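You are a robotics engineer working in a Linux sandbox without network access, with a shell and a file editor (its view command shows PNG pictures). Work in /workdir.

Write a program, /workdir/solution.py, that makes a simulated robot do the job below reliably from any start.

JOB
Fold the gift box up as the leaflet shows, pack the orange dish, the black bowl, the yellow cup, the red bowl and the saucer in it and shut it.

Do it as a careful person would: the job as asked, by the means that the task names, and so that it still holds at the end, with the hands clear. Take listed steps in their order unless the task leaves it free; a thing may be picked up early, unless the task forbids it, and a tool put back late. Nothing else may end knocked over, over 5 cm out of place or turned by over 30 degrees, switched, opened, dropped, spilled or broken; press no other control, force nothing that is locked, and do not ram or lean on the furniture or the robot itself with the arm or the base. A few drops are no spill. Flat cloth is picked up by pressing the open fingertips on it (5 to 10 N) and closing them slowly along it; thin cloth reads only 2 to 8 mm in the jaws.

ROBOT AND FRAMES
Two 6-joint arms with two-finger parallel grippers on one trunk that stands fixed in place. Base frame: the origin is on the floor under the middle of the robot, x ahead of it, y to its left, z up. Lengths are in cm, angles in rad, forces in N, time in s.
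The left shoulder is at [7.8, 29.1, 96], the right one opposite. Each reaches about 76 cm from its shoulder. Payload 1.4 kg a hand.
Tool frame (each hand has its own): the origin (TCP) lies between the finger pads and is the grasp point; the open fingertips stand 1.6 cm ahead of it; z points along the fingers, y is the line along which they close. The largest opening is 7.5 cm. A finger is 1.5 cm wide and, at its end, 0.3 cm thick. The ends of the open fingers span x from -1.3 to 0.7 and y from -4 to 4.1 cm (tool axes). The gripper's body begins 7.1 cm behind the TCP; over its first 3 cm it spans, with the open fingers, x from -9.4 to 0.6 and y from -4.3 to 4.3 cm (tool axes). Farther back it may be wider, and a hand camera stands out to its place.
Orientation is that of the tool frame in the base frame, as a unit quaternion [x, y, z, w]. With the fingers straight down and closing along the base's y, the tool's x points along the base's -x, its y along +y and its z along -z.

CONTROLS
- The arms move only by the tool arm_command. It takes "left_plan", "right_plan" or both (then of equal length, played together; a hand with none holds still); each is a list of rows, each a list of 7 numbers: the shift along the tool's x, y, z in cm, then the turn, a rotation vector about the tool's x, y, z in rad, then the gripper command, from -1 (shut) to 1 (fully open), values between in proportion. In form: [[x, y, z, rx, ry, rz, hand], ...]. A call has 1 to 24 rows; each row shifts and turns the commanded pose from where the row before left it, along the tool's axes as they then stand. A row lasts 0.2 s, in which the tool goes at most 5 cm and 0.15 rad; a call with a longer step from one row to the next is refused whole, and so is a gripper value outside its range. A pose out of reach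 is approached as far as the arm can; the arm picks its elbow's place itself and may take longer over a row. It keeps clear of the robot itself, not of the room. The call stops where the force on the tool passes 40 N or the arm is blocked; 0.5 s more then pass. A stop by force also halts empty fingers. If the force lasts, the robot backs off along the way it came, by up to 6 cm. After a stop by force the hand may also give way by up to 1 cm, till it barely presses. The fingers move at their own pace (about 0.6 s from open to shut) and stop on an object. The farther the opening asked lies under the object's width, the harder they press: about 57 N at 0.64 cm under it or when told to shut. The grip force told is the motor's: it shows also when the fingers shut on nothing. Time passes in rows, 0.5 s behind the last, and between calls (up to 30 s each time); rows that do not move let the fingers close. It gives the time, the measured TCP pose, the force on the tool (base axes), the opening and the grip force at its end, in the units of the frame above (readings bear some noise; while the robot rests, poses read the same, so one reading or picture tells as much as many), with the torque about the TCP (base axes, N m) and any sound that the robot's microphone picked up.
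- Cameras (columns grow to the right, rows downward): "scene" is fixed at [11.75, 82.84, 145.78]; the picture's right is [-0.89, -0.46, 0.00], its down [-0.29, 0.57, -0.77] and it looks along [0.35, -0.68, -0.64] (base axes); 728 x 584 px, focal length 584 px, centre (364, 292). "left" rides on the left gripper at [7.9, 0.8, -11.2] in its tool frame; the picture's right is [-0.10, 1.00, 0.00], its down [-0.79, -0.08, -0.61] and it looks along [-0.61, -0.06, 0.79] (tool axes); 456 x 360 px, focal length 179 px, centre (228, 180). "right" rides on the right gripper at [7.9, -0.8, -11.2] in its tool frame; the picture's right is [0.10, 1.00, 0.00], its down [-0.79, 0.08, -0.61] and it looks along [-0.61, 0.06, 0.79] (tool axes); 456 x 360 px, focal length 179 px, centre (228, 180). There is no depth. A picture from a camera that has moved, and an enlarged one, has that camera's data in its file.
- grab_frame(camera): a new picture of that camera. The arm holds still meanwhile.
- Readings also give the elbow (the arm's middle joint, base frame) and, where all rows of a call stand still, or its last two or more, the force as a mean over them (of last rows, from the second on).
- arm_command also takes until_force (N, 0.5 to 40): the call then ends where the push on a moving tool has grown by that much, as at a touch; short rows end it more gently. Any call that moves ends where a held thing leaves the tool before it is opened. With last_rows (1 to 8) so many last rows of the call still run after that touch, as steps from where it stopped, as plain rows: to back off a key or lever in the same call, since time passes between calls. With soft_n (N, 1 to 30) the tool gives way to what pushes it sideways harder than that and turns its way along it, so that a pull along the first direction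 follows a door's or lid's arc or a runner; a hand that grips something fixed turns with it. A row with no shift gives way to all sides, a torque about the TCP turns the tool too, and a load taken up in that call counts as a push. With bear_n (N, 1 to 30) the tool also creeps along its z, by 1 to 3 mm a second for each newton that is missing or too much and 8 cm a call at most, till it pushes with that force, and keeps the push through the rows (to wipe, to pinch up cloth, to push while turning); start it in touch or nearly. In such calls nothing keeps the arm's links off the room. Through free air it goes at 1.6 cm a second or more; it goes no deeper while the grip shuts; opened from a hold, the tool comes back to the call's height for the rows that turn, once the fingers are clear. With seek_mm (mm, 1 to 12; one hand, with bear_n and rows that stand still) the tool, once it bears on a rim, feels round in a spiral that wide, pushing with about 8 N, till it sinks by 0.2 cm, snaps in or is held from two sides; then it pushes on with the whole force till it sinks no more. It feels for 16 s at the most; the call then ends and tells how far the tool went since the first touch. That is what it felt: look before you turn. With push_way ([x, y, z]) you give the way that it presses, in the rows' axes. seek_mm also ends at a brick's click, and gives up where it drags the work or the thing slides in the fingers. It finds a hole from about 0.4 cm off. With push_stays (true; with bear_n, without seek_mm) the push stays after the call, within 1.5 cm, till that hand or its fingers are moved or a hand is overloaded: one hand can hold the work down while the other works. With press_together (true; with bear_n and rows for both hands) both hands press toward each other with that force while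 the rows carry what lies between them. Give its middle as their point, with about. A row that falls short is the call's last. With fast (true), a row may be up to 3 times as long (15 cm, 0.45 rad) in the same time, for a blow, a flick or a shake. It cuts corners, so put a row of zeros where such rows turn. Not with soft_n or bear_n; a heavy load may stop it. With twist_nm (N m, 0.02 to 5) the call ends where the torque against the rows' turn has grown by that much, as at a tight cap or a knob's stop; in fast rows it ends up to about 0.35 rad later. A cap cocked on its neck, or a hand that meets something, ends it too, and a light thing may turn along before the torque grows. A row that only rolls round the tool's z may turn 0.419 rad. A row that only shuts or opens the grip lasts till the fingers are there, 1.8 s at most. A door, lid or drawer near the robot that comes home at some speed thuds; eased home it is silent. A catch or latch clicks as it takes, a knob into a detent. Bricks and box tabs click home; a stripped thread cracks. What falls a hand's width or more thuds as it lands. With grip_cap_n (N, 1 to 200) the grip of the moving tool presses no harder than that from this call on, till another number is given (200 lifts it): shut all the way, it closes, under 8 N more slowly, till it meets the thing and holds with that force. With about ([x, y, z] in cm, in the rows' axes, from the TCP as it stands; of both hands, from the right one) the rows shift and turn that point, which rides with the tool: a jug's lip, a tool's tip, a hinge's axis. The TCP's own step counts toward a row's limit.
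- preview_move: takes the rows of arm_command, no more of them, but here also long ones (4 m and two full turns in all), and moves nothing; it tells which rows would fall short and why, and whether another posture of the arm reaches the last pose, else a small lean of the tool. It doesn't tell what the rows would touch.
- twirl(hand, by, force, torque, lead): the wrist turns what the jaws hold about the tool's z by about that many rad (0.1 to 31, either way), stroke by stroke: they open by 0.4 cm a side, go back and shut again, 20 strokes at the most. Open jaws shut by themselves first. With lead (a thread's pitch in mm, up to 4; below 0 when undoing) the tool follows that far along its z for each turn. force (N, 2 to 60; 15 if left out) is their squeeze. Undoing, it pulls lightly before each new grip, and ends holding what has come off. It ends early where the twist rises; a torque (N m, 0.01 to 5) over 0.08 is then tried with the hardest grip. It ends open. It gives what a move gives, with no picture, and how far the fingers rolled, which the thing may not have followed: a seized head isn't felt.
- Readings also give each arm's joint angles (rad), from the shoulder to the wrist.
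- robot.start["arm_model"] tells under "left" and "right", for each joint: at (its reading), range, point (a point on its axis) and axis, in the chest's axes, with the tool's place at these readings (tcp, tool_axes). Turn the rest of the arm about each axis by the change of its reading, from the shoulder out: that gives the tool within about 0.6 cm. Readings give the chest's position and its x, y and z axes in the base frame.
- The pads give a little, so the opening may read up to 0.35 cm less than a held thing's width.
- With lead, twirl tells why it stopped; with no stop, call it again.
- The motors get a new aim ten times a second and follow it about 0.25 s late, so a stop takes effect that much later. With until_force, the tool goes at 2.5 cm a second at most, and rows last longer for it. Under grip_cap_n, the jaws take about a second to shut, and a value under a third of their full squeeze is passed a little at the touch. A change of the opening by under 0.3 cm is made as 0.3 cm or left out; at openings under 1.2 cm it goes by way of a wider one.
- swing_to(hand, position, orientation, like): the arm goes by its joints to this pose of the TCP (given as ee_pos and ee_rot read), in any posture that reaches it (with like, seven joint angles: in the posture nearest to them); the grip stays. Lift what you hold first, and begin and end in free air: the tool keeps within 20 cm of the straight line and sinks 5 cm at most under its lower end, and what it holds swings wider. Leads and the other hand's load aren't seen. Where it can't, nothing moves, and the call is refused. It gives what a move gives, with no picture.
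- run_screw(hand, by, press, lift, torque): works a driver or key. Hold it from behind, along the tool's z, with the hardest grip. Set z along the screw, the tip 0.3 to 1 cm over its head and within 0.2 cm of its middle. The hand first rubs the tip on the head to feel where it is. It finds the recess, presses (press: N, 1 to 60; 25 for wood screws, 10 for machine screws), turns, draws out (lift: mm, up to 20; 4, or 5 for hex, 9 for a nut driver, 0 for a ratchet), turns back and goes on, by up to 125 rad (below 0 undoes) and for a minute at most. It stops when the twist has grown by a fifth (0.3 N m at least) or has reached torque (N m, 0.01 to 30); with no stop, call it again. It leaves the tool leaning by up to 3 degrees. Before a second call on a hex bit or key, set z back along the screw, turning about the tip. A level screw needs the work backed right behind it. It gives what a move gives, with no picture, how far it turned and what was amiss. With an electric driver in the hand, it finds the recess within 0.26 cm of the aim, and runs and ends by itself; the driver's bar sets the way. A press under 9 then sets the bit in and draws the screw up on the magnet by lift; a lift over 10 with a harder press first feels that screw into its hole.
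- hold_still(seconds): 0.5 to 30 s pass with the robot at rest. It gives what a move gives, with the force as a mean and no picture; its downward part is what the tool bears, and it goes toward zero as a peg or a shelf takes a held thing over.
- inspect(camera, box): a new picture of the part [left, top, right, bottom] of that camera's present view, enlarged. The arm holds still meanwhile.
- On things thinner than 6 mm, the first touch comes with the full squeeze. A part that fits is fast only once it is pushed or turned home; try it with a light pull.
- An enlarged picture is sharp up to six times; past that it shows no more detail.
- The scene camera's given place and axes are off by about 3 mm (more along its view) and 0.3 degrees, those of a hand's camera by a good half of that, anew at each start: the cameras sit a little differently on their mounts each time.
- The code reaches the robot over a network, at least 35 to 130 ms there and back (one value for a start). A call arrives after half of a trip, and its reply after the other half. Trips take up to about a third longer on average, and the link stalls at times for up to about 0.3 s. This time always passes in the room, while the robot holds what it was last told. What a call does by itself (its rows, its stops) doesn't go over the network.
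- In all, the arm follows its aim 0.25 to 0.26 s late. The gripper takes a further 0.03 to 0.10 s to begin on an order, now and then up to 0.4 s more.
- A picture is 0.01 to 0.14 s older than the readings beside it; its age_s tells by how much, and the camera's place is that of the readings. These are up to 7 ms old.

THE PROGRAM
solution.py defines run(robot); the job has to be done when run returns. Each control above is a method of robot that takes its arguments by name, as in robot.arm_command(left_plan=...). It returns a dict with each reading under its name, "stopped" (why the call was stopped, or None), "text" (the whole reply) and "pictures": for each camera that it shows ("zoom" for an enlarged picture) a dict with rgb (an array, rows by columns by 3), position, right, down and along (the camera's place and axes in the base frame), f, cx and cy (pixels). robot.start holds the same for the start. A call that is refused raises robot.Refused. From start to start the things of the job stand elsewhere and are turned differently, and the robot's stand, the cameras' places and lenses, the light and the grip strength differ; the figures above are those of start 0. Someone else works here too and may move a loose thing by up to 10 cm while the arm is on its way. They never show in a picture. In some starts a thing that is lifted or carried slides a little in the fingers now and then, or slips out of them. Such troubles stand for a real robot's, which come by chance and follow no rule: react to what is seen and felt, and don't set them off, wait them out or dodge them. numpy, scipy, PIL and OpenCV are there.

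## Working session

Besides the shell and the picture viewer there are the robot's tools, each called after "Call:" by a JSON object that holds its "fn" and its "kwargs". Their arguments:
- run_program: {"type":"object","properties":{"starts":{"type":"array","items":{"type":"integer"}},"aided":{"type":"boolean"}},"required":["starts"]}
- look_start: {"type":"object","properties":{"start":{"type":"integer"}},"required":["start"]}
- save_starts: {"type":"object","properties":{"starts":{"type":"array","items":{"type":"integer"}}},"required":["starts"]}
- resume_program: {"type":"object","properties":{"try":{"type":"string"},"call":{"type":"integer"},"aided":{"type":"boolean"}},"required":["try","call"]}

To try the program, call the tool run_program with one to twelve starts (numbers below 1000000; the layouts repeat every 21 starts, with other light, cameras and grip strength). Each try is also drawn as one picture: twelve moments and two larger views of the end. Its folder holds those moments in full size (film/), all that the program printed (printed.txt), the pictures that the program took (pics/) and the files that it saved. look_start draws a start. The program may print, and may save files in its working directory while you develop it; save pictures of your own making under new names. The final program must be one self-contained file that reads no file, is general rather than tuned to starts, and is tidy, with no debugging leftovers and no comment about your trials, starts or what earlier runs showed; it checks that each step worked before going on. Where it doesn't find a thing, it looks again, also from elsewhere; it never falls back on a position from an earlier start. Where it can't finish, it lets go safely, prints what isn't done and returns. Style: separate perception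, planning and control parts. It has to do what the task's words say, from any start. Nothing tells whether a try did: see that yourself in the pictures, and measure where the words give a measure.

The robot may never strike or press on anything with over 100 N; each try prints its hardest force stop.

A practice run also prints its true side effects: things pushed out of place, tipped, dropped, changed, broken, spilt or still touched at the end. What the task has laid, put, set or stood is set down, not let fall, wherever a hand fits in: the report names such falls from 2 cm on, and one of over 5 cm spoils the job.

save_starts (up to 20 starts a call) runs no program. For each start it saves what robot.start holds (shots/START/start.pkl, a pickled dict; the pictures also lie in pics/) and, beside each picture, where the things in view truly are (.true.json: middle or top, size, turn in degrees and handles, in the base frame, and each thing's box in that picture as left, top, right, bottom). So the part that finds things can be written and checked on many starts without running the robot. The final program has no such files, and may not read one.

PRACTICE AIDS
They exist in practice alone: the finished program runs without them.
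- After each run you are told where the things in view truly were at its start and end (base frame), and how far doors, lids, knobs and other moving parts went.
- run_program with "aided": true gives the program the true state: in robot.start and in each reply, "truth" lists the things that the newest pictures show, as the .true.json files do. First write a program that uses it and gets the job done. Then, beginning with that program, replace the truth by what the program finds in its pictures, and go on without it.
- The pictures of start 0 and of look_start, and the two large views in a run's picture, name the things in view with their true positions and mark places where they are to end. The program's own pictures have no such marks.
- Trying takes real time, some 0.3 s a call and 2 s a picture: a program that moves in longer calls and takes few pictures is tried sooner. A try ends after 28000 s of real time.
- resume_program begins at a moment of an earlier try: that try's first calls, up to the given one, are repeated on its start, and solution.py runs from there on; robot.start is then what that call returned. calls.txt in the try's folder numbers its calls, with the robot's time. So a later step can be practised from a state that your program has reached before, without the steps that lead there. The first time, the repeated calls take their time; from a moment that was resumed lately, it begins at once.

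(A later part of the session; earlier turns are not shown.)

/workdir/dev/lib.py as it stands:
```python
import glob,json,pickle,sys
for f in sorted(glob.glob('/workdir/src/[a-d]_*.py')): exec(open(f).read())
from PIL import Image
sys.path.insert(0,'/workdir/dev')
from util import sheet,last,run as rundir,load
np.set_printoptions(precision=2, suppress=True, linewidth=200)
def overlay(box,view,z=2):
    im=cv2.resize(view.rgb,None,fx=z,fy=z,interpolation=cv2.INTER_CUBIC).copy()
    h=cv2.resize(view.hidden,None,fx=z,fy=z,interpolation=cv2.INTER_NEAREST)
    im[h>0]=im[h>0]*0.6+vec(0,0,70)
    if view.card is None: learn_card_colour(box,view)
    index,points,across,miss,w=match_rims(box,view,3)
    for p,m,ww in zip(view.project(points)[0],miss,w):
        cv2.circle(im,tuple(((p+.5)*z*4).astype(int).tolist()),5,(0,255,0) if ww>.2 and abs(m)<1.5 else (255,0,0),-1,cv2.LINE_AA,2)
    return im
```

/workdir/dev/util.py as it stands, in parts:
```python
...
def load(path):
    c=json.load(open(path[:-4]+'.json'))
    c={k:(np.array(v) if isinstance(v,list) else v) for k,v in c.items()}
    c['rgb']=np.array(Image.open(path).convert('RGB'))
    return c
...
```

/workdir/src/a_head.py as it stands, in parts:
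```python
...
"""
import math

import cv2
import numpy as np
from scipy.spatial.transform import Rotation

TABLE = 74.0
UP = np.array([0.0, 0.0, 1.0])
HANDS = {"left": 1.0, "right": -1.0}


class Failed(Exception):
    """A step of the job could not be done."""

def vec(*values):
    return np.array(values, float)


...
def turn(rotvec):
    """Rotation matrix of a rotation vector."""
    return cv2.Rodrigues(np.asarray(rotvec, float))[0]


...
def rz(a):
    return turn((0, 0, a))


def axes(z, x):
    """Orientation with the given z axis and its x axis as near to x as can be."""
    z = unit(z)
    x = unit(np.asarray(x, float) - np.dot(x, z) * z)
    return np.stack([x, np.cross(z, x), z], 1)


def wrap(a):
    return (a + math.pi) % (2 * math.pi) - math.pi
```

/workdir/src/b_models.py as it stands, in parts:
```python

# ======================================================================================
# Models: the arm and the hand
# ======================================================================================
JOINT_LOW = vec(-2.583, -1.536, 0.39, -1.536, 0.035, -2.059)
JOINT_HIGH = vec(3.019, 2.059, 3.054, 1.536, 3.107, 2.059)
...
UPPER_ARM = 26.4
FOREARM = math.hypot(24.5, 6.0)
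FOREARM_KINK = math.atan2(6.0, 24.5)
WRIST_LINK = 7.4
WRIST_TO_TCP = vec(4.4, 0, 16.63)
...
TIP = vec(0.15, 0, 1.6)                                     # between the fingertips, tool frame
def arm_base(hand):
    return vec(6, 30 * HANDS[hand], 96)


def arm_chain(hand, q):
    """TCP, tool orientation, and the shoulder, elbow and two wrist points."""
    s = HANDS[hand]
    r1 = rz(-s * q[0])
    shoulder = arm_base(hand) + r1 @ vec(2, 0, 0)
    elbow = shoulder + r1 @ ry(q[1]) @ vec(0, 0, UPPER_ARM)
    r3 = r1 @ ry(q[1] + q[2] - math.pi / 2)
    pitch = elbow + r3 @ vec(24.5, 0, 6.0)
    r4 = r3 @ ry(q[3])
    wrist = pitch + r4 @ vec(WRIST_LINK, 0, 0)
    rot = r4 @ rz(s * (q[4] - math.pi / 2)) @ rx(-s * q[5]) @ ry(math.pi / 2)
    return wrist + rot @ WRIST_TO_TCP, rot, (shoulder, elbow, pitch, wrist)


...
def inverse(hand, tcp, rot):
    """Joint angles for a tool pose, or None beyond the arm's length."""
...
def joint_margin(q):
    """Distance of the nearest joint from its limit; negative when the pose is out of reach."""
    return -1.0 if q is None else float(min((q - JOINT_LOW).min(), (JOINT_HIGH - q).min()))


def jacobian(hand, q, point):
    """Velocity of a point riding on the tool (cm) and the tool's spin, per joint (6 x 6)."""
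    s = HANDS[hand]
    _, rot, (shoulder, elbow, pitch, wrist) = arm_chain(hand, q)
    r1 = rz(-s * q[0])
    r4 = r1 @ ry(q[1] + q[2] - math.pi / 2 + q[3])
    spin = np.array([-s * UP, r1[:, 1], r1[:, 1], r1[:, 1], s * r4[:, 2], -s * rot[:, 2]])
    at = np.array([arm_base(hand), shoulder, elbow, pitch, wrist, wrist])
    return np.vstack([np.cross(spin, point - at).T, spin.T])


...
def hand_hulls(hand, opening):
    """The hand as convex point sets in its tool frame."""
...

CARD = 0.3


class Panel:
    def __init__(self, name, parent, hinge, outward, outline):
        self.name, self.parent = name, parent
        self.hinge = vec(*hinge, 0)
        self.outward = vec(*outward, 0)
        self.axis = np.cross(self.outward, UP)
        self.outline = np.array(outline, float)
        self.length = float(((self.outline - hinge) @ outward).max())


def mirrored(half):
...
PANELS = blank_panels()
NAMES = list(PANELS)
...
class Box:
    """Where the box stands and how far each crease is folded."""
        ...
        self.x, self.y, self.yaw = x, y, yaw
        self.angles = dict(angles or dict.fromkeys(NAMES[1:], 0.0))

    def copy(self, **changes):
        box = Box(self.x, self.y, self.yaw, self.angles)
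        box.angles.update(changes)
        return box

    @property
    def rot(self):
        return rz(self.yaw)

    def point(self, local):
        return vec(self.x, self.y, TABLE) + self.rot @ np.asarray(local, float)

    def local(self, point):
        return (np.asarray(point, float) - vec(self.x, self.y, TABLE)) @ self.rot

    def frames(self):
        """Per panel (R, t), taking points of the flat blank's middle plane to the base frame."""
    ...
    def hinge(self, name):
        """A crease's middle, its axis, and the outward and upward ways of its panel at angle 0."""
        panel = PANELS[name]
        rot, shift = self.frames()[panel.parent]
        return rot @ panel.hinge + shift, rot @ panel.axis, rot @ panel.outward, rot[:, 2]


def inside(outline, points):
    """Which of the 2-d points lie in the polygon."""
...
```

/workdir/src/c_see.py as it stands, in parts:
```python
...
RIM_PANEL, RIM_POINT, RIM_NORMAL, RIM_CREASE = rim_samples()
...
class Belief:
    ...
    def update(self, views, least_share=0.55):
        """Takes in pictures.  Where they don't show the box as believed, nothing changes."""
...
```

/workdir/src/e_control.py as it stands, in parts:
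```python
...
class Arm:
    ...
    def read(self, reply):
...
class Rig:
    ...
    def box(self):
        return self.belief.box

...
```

```bash
cd /workdir && cat > tmp/d1.py <<'E'
exec(open('/workdir/dev/lib.py').read())
for s in range(21):
    T={}
    for f in glob.glob(f'shots/{s}/pics/*.true.json'):
        for t in json.load(open(f))['things']: T[t['name']]=t
    b=T['gift box']; o=f"{s:2d} box {b['centre'][0]:.0f},{b['centre'][1]:.0f},{b['yaw']:.0f} |"
    for n in('orange dish','black bowl','yellow cup','red bowl','saucer'):
        if n in T:
            c=np.array(T[n]['centre']); o+=f" {c[0]:3.0f},{c[1]:3.0f} r{min(np.linalg.norm((c-arm_base(h))[:2]) for h in HANDS):.0f} |"
        else: o+='      ?      |'
    print(o)
E
python3 tmp/d1.py; cat dev/util.py; ls runs/025_start16/pics | head -20
```

```text
 0 box 51,4,8 |  56,-29 r51 |  37,-19 r33 |  68,-26 r62 |  47, 54 r48 |  54, 43 r50 |
 1 box 47,8,-1 |  36,-25 r30 |  45,-35 r40 |  57,-22 r52 |  43, 53 r44 |  29, 41 r26 |
 2 box 40,-2,-11 |  47,-36 r41 |  64,-37 r58 |  27,-26 r22 |  28, 30 r23 |  36, 41 r32 |
 3 box 51,-5,6 |  53,-41 r48 |  50,-32 r44 |  31,-14 r30 |  33, 16 r30 |  62, 34 r56 |
 4 box 45,-2,-14 |  52,-35 r47 |  61,-31 r55 |  40,-29 r34 |  44, 40 r39 |  35, 34 r29 |
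 5 box 30,-4,22 |  48,-44 r45 |  39,-26 r33 |  59,-30 r53 |  28, 33 r22 |  48, 40 r43 |
 6 box 50,-12,6 |  48,-51 r47 |  57,-45 r53 |  36,-36 r31 |  28,  8 r31 |  48, 30 r42 |
 7 box 48,-10,-12 |  39,-43 r35 |  56,-36 r50 |  67,-34 r61 |  43, 28 r37 |  58, 35 r52 |
 8 box 48,4,33 |  68,-32 r62 |  46,-24 r40 |  35,-19 r31 |  52, 51 r51 |  55, 31 r49 |
 9 box 44,-7,12 |  54,-37 r48 |  34,-37 r29 |  57,-30 r51 |  39, 33 r34 |  40, 49 r39 |
10 box 40,-16,5 |  42,-42 r38 |  30,-40 r26 |  55,-53 r54 |  59, 14 r56 |  49, 35 r43 |
11 box 52,-9,19 |  48,-35 r43 |  72,-36 r67 |  60,-35 r55 |  58, 27 r52 |  75, 31 r69 |
12 box 29,-5,-2 |  53,-29 r47 |  50,-43 r46 |  29,-35 r24 |  24, 41 r22 |  43, 30 r37 |
13 box 47,-9,11 |  41,-38 r36 |  31,-30 r25 |  72,-30 r66 |  31, 31 r25 |  65, 42 r61 |
14 box 48,-16,-15 |  37,-43 r34 |  44,-52 r44 |  45,-41 r41 |  59, 32 r53 |  37, 18 r33 |
15 box 49,-5,7 |  46,-30 r40 |  72,-35 r67 |  45,-39 r40 |  55, 40 r50 |  42, 37 r37 |
16 box 42,-15,-4 |  28,-40 r25 |  37,-46 r35 |  53,-39 r48 |  24,  7 r29 |  53, 28 r47 |
17 box 50,-9,-16 |  50,-37 r45 |  33,-26 r27 |  36,-46 r33 |  46, 42 r41 |  48, 28 r42 |
18 box 52,3,25 |  37,-24 r31 |  48,-36 r42 |  69,-21 r64 |  44, 45 r41 |  52, 41 r48 |
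19 box 45,-2,-13 |  46,-42 r41 |  34,-38 r29 |  58,-26 r52 |  54, 44 r50 |  69, 36 r63 |
20 box 47,-17,-2 |  75,-36 r70 |  34,-36 r29 |  52,-47 r49 |  36, 29 r30 |  49, 28 r43 |
import json,glob,os,numpy as np,cv2
from PIL import Image
np.set_printoptions(precision=2, suppress=True, linewidth=200)
def last(): return sorted(glob.glob('/workdir/runs/*'))[-1]
def run(n): return glob.glob(f'/workdir/runs/{n:03d}_*')[0]
def load(path):
    c=json.load(open(path[:-4]+'.json'))
    c={k:(np.array(v) if isinstance(v,list) else v) for k,v in c.items()}
    c['rgb']=np.array(Image.open(path).convert('RGB'))
    return c
def proj(c,P):
    d=np.asarray(P,float)-c['position']
    z=d@c['along']
    return np.stack([c['cx']+c['f']*(d@c['right'])/z,c['cy']+c['f']*(d@c['down'])/z],-1)
def sheet(ims,cols,out,scale=1.0):
    ims=[Image.open(i).convert('RGB') if isinstance(i,str) else (Image.fromarray(i) if isinstance(i,np.ndarray) else i) for i in ims]
    w=int(max(i.width for i in ims)*scale);h=int(max(i.height for i in ims)*scale)
    W=Image.new('RGB',(w*cols,h*((len(ims)+cols-1)//cols)))
    for k,im in enumerate(ims):
        s=min(w/im.width,h/im.height)
        W.paste(im.resize((int(im.width*s),int(im.height*s)),Image.LANCZOS),((k%cols)*w,(k//cols)*h))
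    W.save(out)
049_right.json
049_right.png
061_right.json
061_right.png
064_right.json
064_right.png
072_right.json
072_right.png
074_right.json
074_right.png
082_right.json
082_right.png
085_right.json
085_right.png
```

```bash
cd /workdir && cat > tmp/m1.py <<'E'
exec(open('/workdir/dev/lib.py').read())
from scipy.spatial import ConvexHull
import itertools
R=math.radians
def face_samples(sp=1.2):
    P=[];K=[]
    for k,(n,p) in enumerate(PANELS.items()):
        lo,hi=p.outline.min(0),p.outline.max(0)
        g=np.array([(x,y) for x in np.arange(lo[0]+.5,hi[0],sp) for y in np.arange(lo[1]+.3,hi[1],sp)])
        g=g[inside(p.outline,g)]; P.append(np.column_stack([g,0*g[:,0]])); K+= [k]*len(g)
    return np.concatenate([RIM_PANEL,K]),np.vstack([RIM_POINT]+P)
SK,SP=face_samples()
def cloud(box):
    f=box.frames(); r=np.array([f[n][0] for n in NAMES]); t=np.array([f[n][1] for n in NAMES])
    p=np.einsum('nij,nj->ni',r[SK],SP)+t[SK]; return p[p[:,2]>TABLE+.5]
def clear(hand,tip,rot,w,box):
    hs=hand_hulls(hand,w); tcp=tip-rot@TIP; pts=(cloud(box)-tcp)@rot; c=9
    for i,h in enumerate(hs):
        if i in(0,4): 
            c=min(c,(h[4:]@rot.T+tcp)[:,2].min()-TABLE-.3); continue
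        c=min(c,(h@rot.T+tcp)[:,2].min()-TABLE-(.5 if i in(1,5) else 1.0))
        if len(pts) and i not in(1,5):
            e=ConvexHull(h).equations; c=min(c,(pts@e[:,:3].T+e[:,3]).max(1).min()-.5)
    return c
def jm(hand,tip,rot):
    q=inverse(hand,tip-rot@TIP,rot)
    if q is None: return -3
    w=arm_chain(hand,q)[2]
    plat=min(max(p[0]-16.3,p[2]-89)-r for p,r in((w[2],5),(w[3],5),(tip-rot@TIP+rot@vec(9,0,-12),3),(tip-rot@TIP+rot@vec(-8,0,-9),4)))
    return min((joint_margin(q)-.1)*10,(q[2]-.24-.45)*10,plat)
def keys(box,name,along,flip,lean,kind):
    at,ax,out,up=box.hinge(name); o=at+along*ax; L=PANELS[name].length
    r0=turn(out*lean)@axes(-up,flip*ax); P=lambda u,z,a=0:o+turn(ax*a)@(u*out+z*up)
    if kind=='pinch': return [(P(-1.6,.15)+turn(ax*r)@out*w/2,turn(ax*r)@r0,w,box.copy(**{name:a})) for r,w,a in((-.04,7.4,0),(R(32),6,R(47)))]
    if kind=='fork': return [(P(2.6,.4),r0,6,box.copy(**{name:.36})),(P(L-2,0,R(90)),r0,.3,box.copy(**{name:R(90)}))]
    if kind=='over': return [(P(2.6,.4),r0,6,box.copy(**{name:.36}))]+[(P(L-2.2,0,R(a)),turn(ax*R(a-90))@r0,.3,box.copy(**{name:R(a)})) for a in(90,148)]
def cands(name,kind,state,alongs):
    b=Box(0,0,0); b.angles.update({k:R(v) for k,v in state.items()}); C=[]
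    for hand,flip,lean,al in itertools.product(HANDS,(1,-1),np.radians(np.arange(-40,41,10)),alongs):
        K=keys(b,name,al,flip,lean,kind); c=min(clear(hand,*k) for k in K)
        if c>0: C.append((hand,flip,lean,al,K))
    return C
if __name__=='__main__':
  S2={'near side':88,'far side':88}
  ops=[('near side','pinch',{},(-5,0,5)),('near side','over',{},(-5,0,5)),('near side','over',{'far side':88},(-5,0,5)),('far side','pinch',{},(-5,0,5)),('far side','over',{'near side':88},(-5,0,5)),
     ('near wing','over',S2,(0,3)),('far wing','over',{**S2,'near wing':90},(-3,0)),('flap','over',{**S2,'near wing':90,'far wing':90},(-3,0,3)),('inner wall','pinch',S2,(0,))]
  xs=range(30,51,4); ys=range(-24,13,6); yaws=(-40,-20,0,20,40)
  for name,kind,st,al in ops:
    C=cands(name,kind,st,al); print(name,kind,st.keys(),len(C),sorted({(c[1],round(math.degrees(c[2]))) for c in C}))
    for x in xs:
        row=''
        for yaw in yaws:
            Z=rz(R(yaw))
            for y in ys:
                best=(-9,'')
                for hand,flip,lean,a,K in C:
                    m=9
                    for tip,rot,w,_ in K[::-1]:
                        m=min(m,jm(hand,Z@tip+vec(x,y,0),Z@rot))
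                        if m<max(0,best[0]): break
                    best=max(best,(m,hand[0]))
                row+='.' if best[0]<0 else best[1] if best[0]<1 else best[1].upper()
            row+='  '
        print(x,row)
E
time python3 tmp/m1.py
```

```text
near side pinch dict_keys([]) 84 [(-1, -40), (-1, -30), (-1, -20), (-1, -10), (-1, 0), (-1, 10), (-1, 20), (1, -20), (1, -10), (1, 0), (1, 10), (1, 20), (1, 30), (1, 40)]
30 RRRLLLL  LLLLLLl  .......  rrrRRRR  RRRRRRL  
34 RRRRRLL  RLLLLLL  RRRRRRL  RRRRRRR  RRRRLLL  
38 RRRRRRR  RRRRRRR  RRRRRLL  RRLLLLL  RRLLLLL  
42 RRRRRRR  RRRRRRR  RLLLRRR  LLLLLLL  RRLLLLL  
46 RRRRRRR  RRRRRRR  RRRLRRL  RLLLLLL  RLLLLLL  
50 RRRRRRR  RRRRRRR  rRRRRLL  RLLLLLL  RLLLLLL  
near side over dict_keys([]) 72 [(-1, -40), (-1, -30), (-1, -20), (-1, -10), (-1, 0), (-1, 10), (1, -10), (1, 0), (1, 10), (1, 20), (1, 30), (1, 40)]
30 .......  .......  .......  .......  .......  
34 RRRRRRr  RRRRRRR  .LLLRRR  .lLLLLL  r.lLLLL  
38 RRRRRRR  rRRRRRR  ....r..  LLLLLLL  rLLLLLL  
42 RRRRRRR  .RRRRRR  .......  LLLLLLL  LLLLLLL  
46 RRRRRRR  ..rRRRR  .......  .LLLLLl  LLLLLLL  
50 RRRRRRR  ....r..  .......  ....l..  .LLLLLL  
near side over dict_keys(['far side']) 32 [(-1, -10), (-1, 0), (-1, 10), (1, -10), (1, 0), (1, 10)]
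30 .......  .......  .......  .......  .......  
34 rrrrr..  .......  .......  .......  ....lll  
38 rrRRRRr  .......  .......  .......  ..lLLLL  
42 ..RRRR.  .......  .......  .......  ...LLLL  
46 .......  .......  .......  .......  .......  
50 .......  .......  .......  .......  .......  
far side pinch dict_keys([]) 84 [(-1, -40), (-1, -30), (-1, -20), (-1, -10), (-1, 0), (-1, 10), (-1, 20), (1, -20), (1, -10), (1, 0), (1, 10), (1, 20), (1, 30), (1, 40)]
30 RRRRRRR  RRRRLLL  RRRRRLL  RRRRRLL  RRLLLLL  
34 RRRRRRR  RRRRRRR  RRRRRLL  RLLLLLL  RRLLLLL  
38 RRRRRRR  RRRRRRR  RRRRRLL  RLLLLLL  RLLLLLL  
42 RRRRRRR  RRRRRRR  RRRRRLL  RLLLLLL  RLLLLLL  
46 RRRRRRR  RRRRRRR  RRRRrLL  RLLLLLL  RLLLLLL  
50 RRRRRRR  RRRRRRr  .......  ..lLLLL  RLLLLLL  
far side over dict_keys(['near side']) 24 [(-1, 0), (-1, 10), (1, -10), (1, 0)]
30 RRRRLLL  RRRRRR.  .......  r..LLLL  RRRRRLL  
34 RRRRRLL  RRRRRRl  rRRRRLL  RRrLLLL  RRRRLLL  
38 RRRRRRL  RRRRRLL  RRRRrLL  RRRRLLL  RRRLLLL  
42 RRRRR.L  RRRR..L  RRRRrLL  RRR..LL  RRR.LLL  
46 RRRR...  RRr....  RRRr.lL  R.....l  RR...LL  
50 r......  Rr.....  .......  .......  R......  
near wing over dict_keys(['near side', 'far side']) 40 [(-1, -30), (-1, -20), (-1, -10), (-1, 0), (-1, 10), (1, -10), (1, 0), (1, 10), (1, 20), (1, 30)]
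30 RRRR...  RRRR...  .......  .......  .......  
34 RRRr...  RR.....  .......  .......  .......  
38 r......  .......  .......  .......  .......  
42 .......  .......  .......  LLLLll.  .......  
46 .......  .......  .......  LLLLl..  ....l..  
50 .......  .......  .......  LLl....  LLLLLLl  
far wing over dict_keys(['near side', 'far side', 'near wing']) 18 [(-1, 0), (-1, 10), (1, -10), (1, 0), (1, 10)]
30 R..lLLL  RLLLLLL  .......  .......  .......  
34 ....ll.  ..LLLLL  lLLl...  .......  .......  
38 .......  ....LLL  .LLLLLL  LLLLLl.  .......  
42 .......  ......L  .lLLLLL  LLLLLLL  .......  
46 .......  .......  .lLLLLL  RLLLLLL  RRLLLLL  
50 .......  .......  .......  ..LLLLL  RLLLLLL  
flap over dict_keys(['near side', 'far side', 'near wing', 'far wing']) 6 [(-1, -30), (1, 10), (1, 30)]
30 LLLLLLL  LLLLLLL  .......  .......  .......  
34 LLLLLLL  LLLLLLL  rrlllll  .......  .......  
38 lLLLLLL  LLLLLLL  RRLLLLL  .......  .......  
42 ..LLLLL  lLLLLLL  RLLLLLL  .......  .......  
46 .......  .LLLLLL  RlLLLLL  RRRLLLL  .......  
50 .......  .lLLLLL  r.LLLLL  RRrlLLL  .......  
inner wall pinch dict_keys(['near side', 'far side']) 12 [(-1, -40), (-1, -30), (-1, -20), (1, 20), (1, 30), (1, 40)]
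30 .......  .......  .......  RRRRRRR  RRRRRRR  
34 ....rR.  .......  RRRRRRR  RRRRRRR  RRRRRRR  
38 ....Rr.  rrrrrrl  RRRRRRL  RRRRRRR  RRRRRRR  
42 RRRRLLL  RRRRRLL  RRRRRRL  RRRRRRR  RRRRRRR  
46 RRRLLLL  RRRRLLL  RRRRRRL  RRRRRRR  RRRRRRR  
50 RRRLLLL  RRRRRLL  RRRRRRL  RRRRRRR  RRRRRRR  
real	0m11.581s
user	0m11.311s
sys	0m0.096s
```

```bash
cd /workdir && python3 - <<'E'
import re
s=open('src/a_head.py').read()
s=s.replace("import math\n\nimport cv2\nimport numpy as np\nfrom scipy.spatial.transform import Rotation","import itertools\nimport math\n\nimport cv2\nimport numpy as np\nfrom scipy.spatial import ConvexHull, cKDTree\nfrom scipy.spatial.transform import Rotation")
s=s.replace('HANDS = {"left": 1.0, "right": -1.0}\n','HANDS = {"left": 1.0, "right": -1.0}\nOTHER = {"left": "right", "right": "left"}\nDEG = math.pi / 180\nSQUARE = math.pi / 2\n')
s=s.replace('''def wrap(a):''','''def dot(a, b):
    return (a * b).sum(-1)


def steps(first, last, step):
    """Evenly spaced values after first, up to last, at most a step apart."""
    return np.linspace(first, last, math.ceil(abs(last - first) / step + 1e-6) + 1)[1:]


def wrap(a):''')
open('src/a_head.py','w').write(s)
s=open('src/b_models.py').read()
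a=s.index('def arm_chain'); b=s.index('def jacobian')
s=s[:a]+'''def arm_plane(heading):
    """The outward and the sideways direction of an arm."""
    cos, sin = np.cos(heading), np.sin(heading)
    return np.stack([cos, sin, 0 * cos], -1), np.stack([-sin, cos, 0 * cos], -1)


def arm_chain(hand, q):
    """TCP, tool orientation, and the shoulder, elbow and two wrist points, of one or many postures."""
    s = HANDS[hand]
    out, side = arm_plane(-s * q[..., 0])

    def ahead(pitch):
        return np.cos(pitch)[..., None] * out - np.sin(pitch)[..., None] * UP

    forearm = q[..., 1] + q[..., 2] - SQUARE
    hand_pitch = forearm + q[..., 3]
    shoulder = arm_base(hand) + 2 * out
    elbow = shoulder + UPPER_ARM * ahead(q[..., 1] - SQUARE)
    pitch = elbow + FOREARM * ahead(forearm - FOREARM_KINK)
    wrist = pitch + WRIST_LINK * ahead(hand_pitch)
    yaw, roll = s * (q[..., 4:5] - SQUARE), -s * q[..., 5:6]
    z = np.cos(yaw) * ahead(hand_pitch) + np.sin(yaw) * side
    y = (np.cos(roll) * (np.cos(yaw) * side - np.sin(yaw) * ahead(hand_pitch))
         + np.sin(roll) * ahead(hand_pitch - SQUARE))
    rot = np.stack([np.cross(y, z), y, z], -1)
    return wrist + rot @ WRIST_TO_TCP, rot, (shoulder, elbow, pitch, wrist)


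def forward(hand, q):
    return arm_chain(hand, q)[:2]


def inverse(hand, tcp, rot):
    """Joint angles for one or many tool poses; NaN beyond the arm's length."""
    s = HANDS[hand]
    d = tcp - rot @ WRIST_TO_TCP - arm_base(hand)
    heading = np.arctan2(d[..., 1], d[..., 0])
    out, side = arm_plane(heading)
    y, z = rot[..., 1], rot[..., 2]
    pitch = wrap(np.arctan2(-z[..., 2], dot(z, out)) - SQUARE) + SQUARE
    yaw = np.arcsin(np.clip(dot(z, side), -1, 1))
    cos, sin = np.cos(pitch), np.sin(pitch)
    roll = np.arctan2(dot(y, out) * sin + y[..., 2] * cos,
                      dot(y, side) * np.cos(yaw) + (y[..., 2] * sin - dot(y, out) * cos) * np.sin(yaw))
    far, up = dot(d, out) - 2 - WRIST_LINK * cos, d[..., 2] + WRIST_LINK * sin
    c = (far ** 2 + up ** 2 - UPPER_ARM ** 2 - FOREARM ** 2) / (2 * UPPER_ARM * FOREARM)
    bend = np.arccos(np.where(np.abs(c) <= 1, c, np.nan))
    q2 = np.arctan2(far, up) - np.arctan2(FOREARM * np.sin(bend), UPPER_ARM + FOREARM * c)
    q3 = bend + FOREARM_KINK
    return np.stack([-s * heading, q2, q3, pitch - (q2 + q3 - SQUARE), SQUARE + s * yaw, -s * roll], -1)


def joint_margin(q):
    """Distance of the nearest joint from its limit; negative when the pose is out of reach."""
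    return np.nan_to_num(np.minimum(q - JOINT_LOW, JOINT_HIGH - q).min(-1), nan=-1.0)


'''+s[b:]
s=s.replace("q[1] + q[2] - math.pi / 2 + q[3]","q[1] + q[2] - SQUARE + q[3]")
a=s.index('# ======================================================================================\n# Models: the box')
s=s[:a].rstrip()+'''


HAND_BALLS = np.array([(0, 0, 0.3, 1.3), (-1.8, 0, -2.6, 2.6), (-2, 2, -7.6, 3.4), (-2, -2, -7.6, 3.4),
                       (-7, 2, -7.6, 3.4), (-7, -2, -7.6, 3.4), (-4.4, 0, -12, 3.4), (-4.4, 0, -17, 3.8),
                       (3, 0, -13, 1.9), (8.3, 0, -12, 2.8)])


def arm_balls(hand, q, opening=0.0):
    """Centres and radii of balls that stand for the arm in one or many postures."""
    tcp, rot, (shoulder, elbow, pitch, wrist) = arm_chain(hand, q)
    spread = vec(0, opening / 2, 0, 0)
    balls = np.vstack([HAND_BALLS[:2] - spread, HAND_BALLS[:2] + spread, HAND_BALLS[2:]])
    centres = [tcp + rot @ ball[:3] for ball in balls] + [wrist, pitch]
    centres += [pitch + k / 4 * (elbow - pitch) for k in (1, 2, 3, 4)]
    centres += [elbow + k / 3 * (shoulder - elbow) for k in (1, 2)]
    return np.stack(centres, -2), np.concatenate([balls[:, 3], [4.2, 4.5, 5, 5.5, 6, 6.5, 6.5, 6.5]])


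'''+s[a:]
s=s.replace('''        self.length = float(((self.outline - hinge) @ outward).max())
''','''        self.length = float(((self.outline - hinge) @ outward).max())
        self.stiffness = CREASE_STIFFNESS * np.ptp((self.outline - hinge) @ self.axis[:2])
''').replace('''CARD = 0.3
''','''CARD = 0.3
CREASE_STIFFNESS = 4.1          # N cm / rad for each cm of crease
CREASE_YIELD = 13 * DEG         # a crease keeps nothing of a fold up to this angle
CREASE_KEEPS = 0.655            # and about this share of what goes beyond it
''')
s=s.replace('''    @property
    def rot(self):
        return rz(self.yaw)
''','''    def placed(self, x, y, yaw):
        return Box(x, y, yaw, self.angles)

    @property
    def rot(self):
        return rz(self.yaw)
''')
s+='''

def card_samples(spacing=1.1):
    """Points all over the flat blank, with the index of the panel that each lies on."""
    rows = []
    for k, panel in enumerate(PANELS.values()):
        low, high = panel.outline.min(0), panel.outline.max(0)
        grid = np.array(list(itertools.product(np.arange(low[0] + 0.6, high[0], spacing),
                                               np.arange(low[1] + 0.6, high[1], spacing))))
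        rim = [a + (b - a) * part for a, b in zip(panel.outline, np.roll(panel.outline, -1, 0))
               for part in steps(0, 1, 0.7 / np.linalg.norm(b - a))]
        rows += [(k, x, y, 0) for x, y in (*grid[inside(panel.outline, grid)], *rim)]
    rows = np.array(rows)
    return rows[:, 0].astype(int), rows[:, 1:]


CARD_PANEL, CARD_POINT = card_samples()


def card_points(box):
    frames = box.frames()
    rots, shifts = (np.array([frames[name][k] for name in NAMES]) for k in (0, 1))
    return np.einsum("nij,nj->ni", rots[CARD_PANEL], CARD_POINT) + shifts[CARD_PANEL]
'''
open('src/b_models.py','w').write(s)
E
cat > tmp/t.py <<'E'
exec(open('/workdir/dev/lib.py').read())
import time
old={}; exec(open('runs/026_start16/solution.py').read().split('# Models: the box')[0],old)
rng=np.random.default_rng(0); Q=rng.uniform([-1,0,.5,-1.5,.3,-2],[1,1.5,2.5,1.5,2.8,2],(200,6))
for h in HANDS:
    t,r,p=arm_chain(h,Q); e=max(max(np.abs(old['arm_chain'](h,q)[0]-t[i]).max(),np.abs(old['arm_chain'](h,q)[1]-r[i]).max()) for i,q in enumerate(Q))
    q2=inverse(h,t,r); print(e,(np.abs(q2-Q).max(1)<1e-6).mean(),np.abs(inverse(h,t[0],r[0])-Q[0]).max())
t0=time.time()
for i in range(1000): inverse(h,*forward(h,Q[0]))
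print(time.time()-t0,len(CARD_POINT),{n:round(p.stiffness) for n,p in PANELS.items()})
E
python3 tmp/t.py
```

```text
2.842170943040401e-14 0.98 6.283185307179586
2.842170943040401e-14 0.98 6.283185307179586
0.11690878868103027 1901 {'floor': 67, 'front wall': 68, 'wall top': 65, 'inner wall': 65, 'back wall': 67, 'lid': 63, 'flap': 59, 'near side': 68, 'near front ear': 19, 'near back ear': 19, 'near wing': 61, 'far side': 68, 'far front ear': 19, 'far back ear': 19, 'far wing': 61}
```

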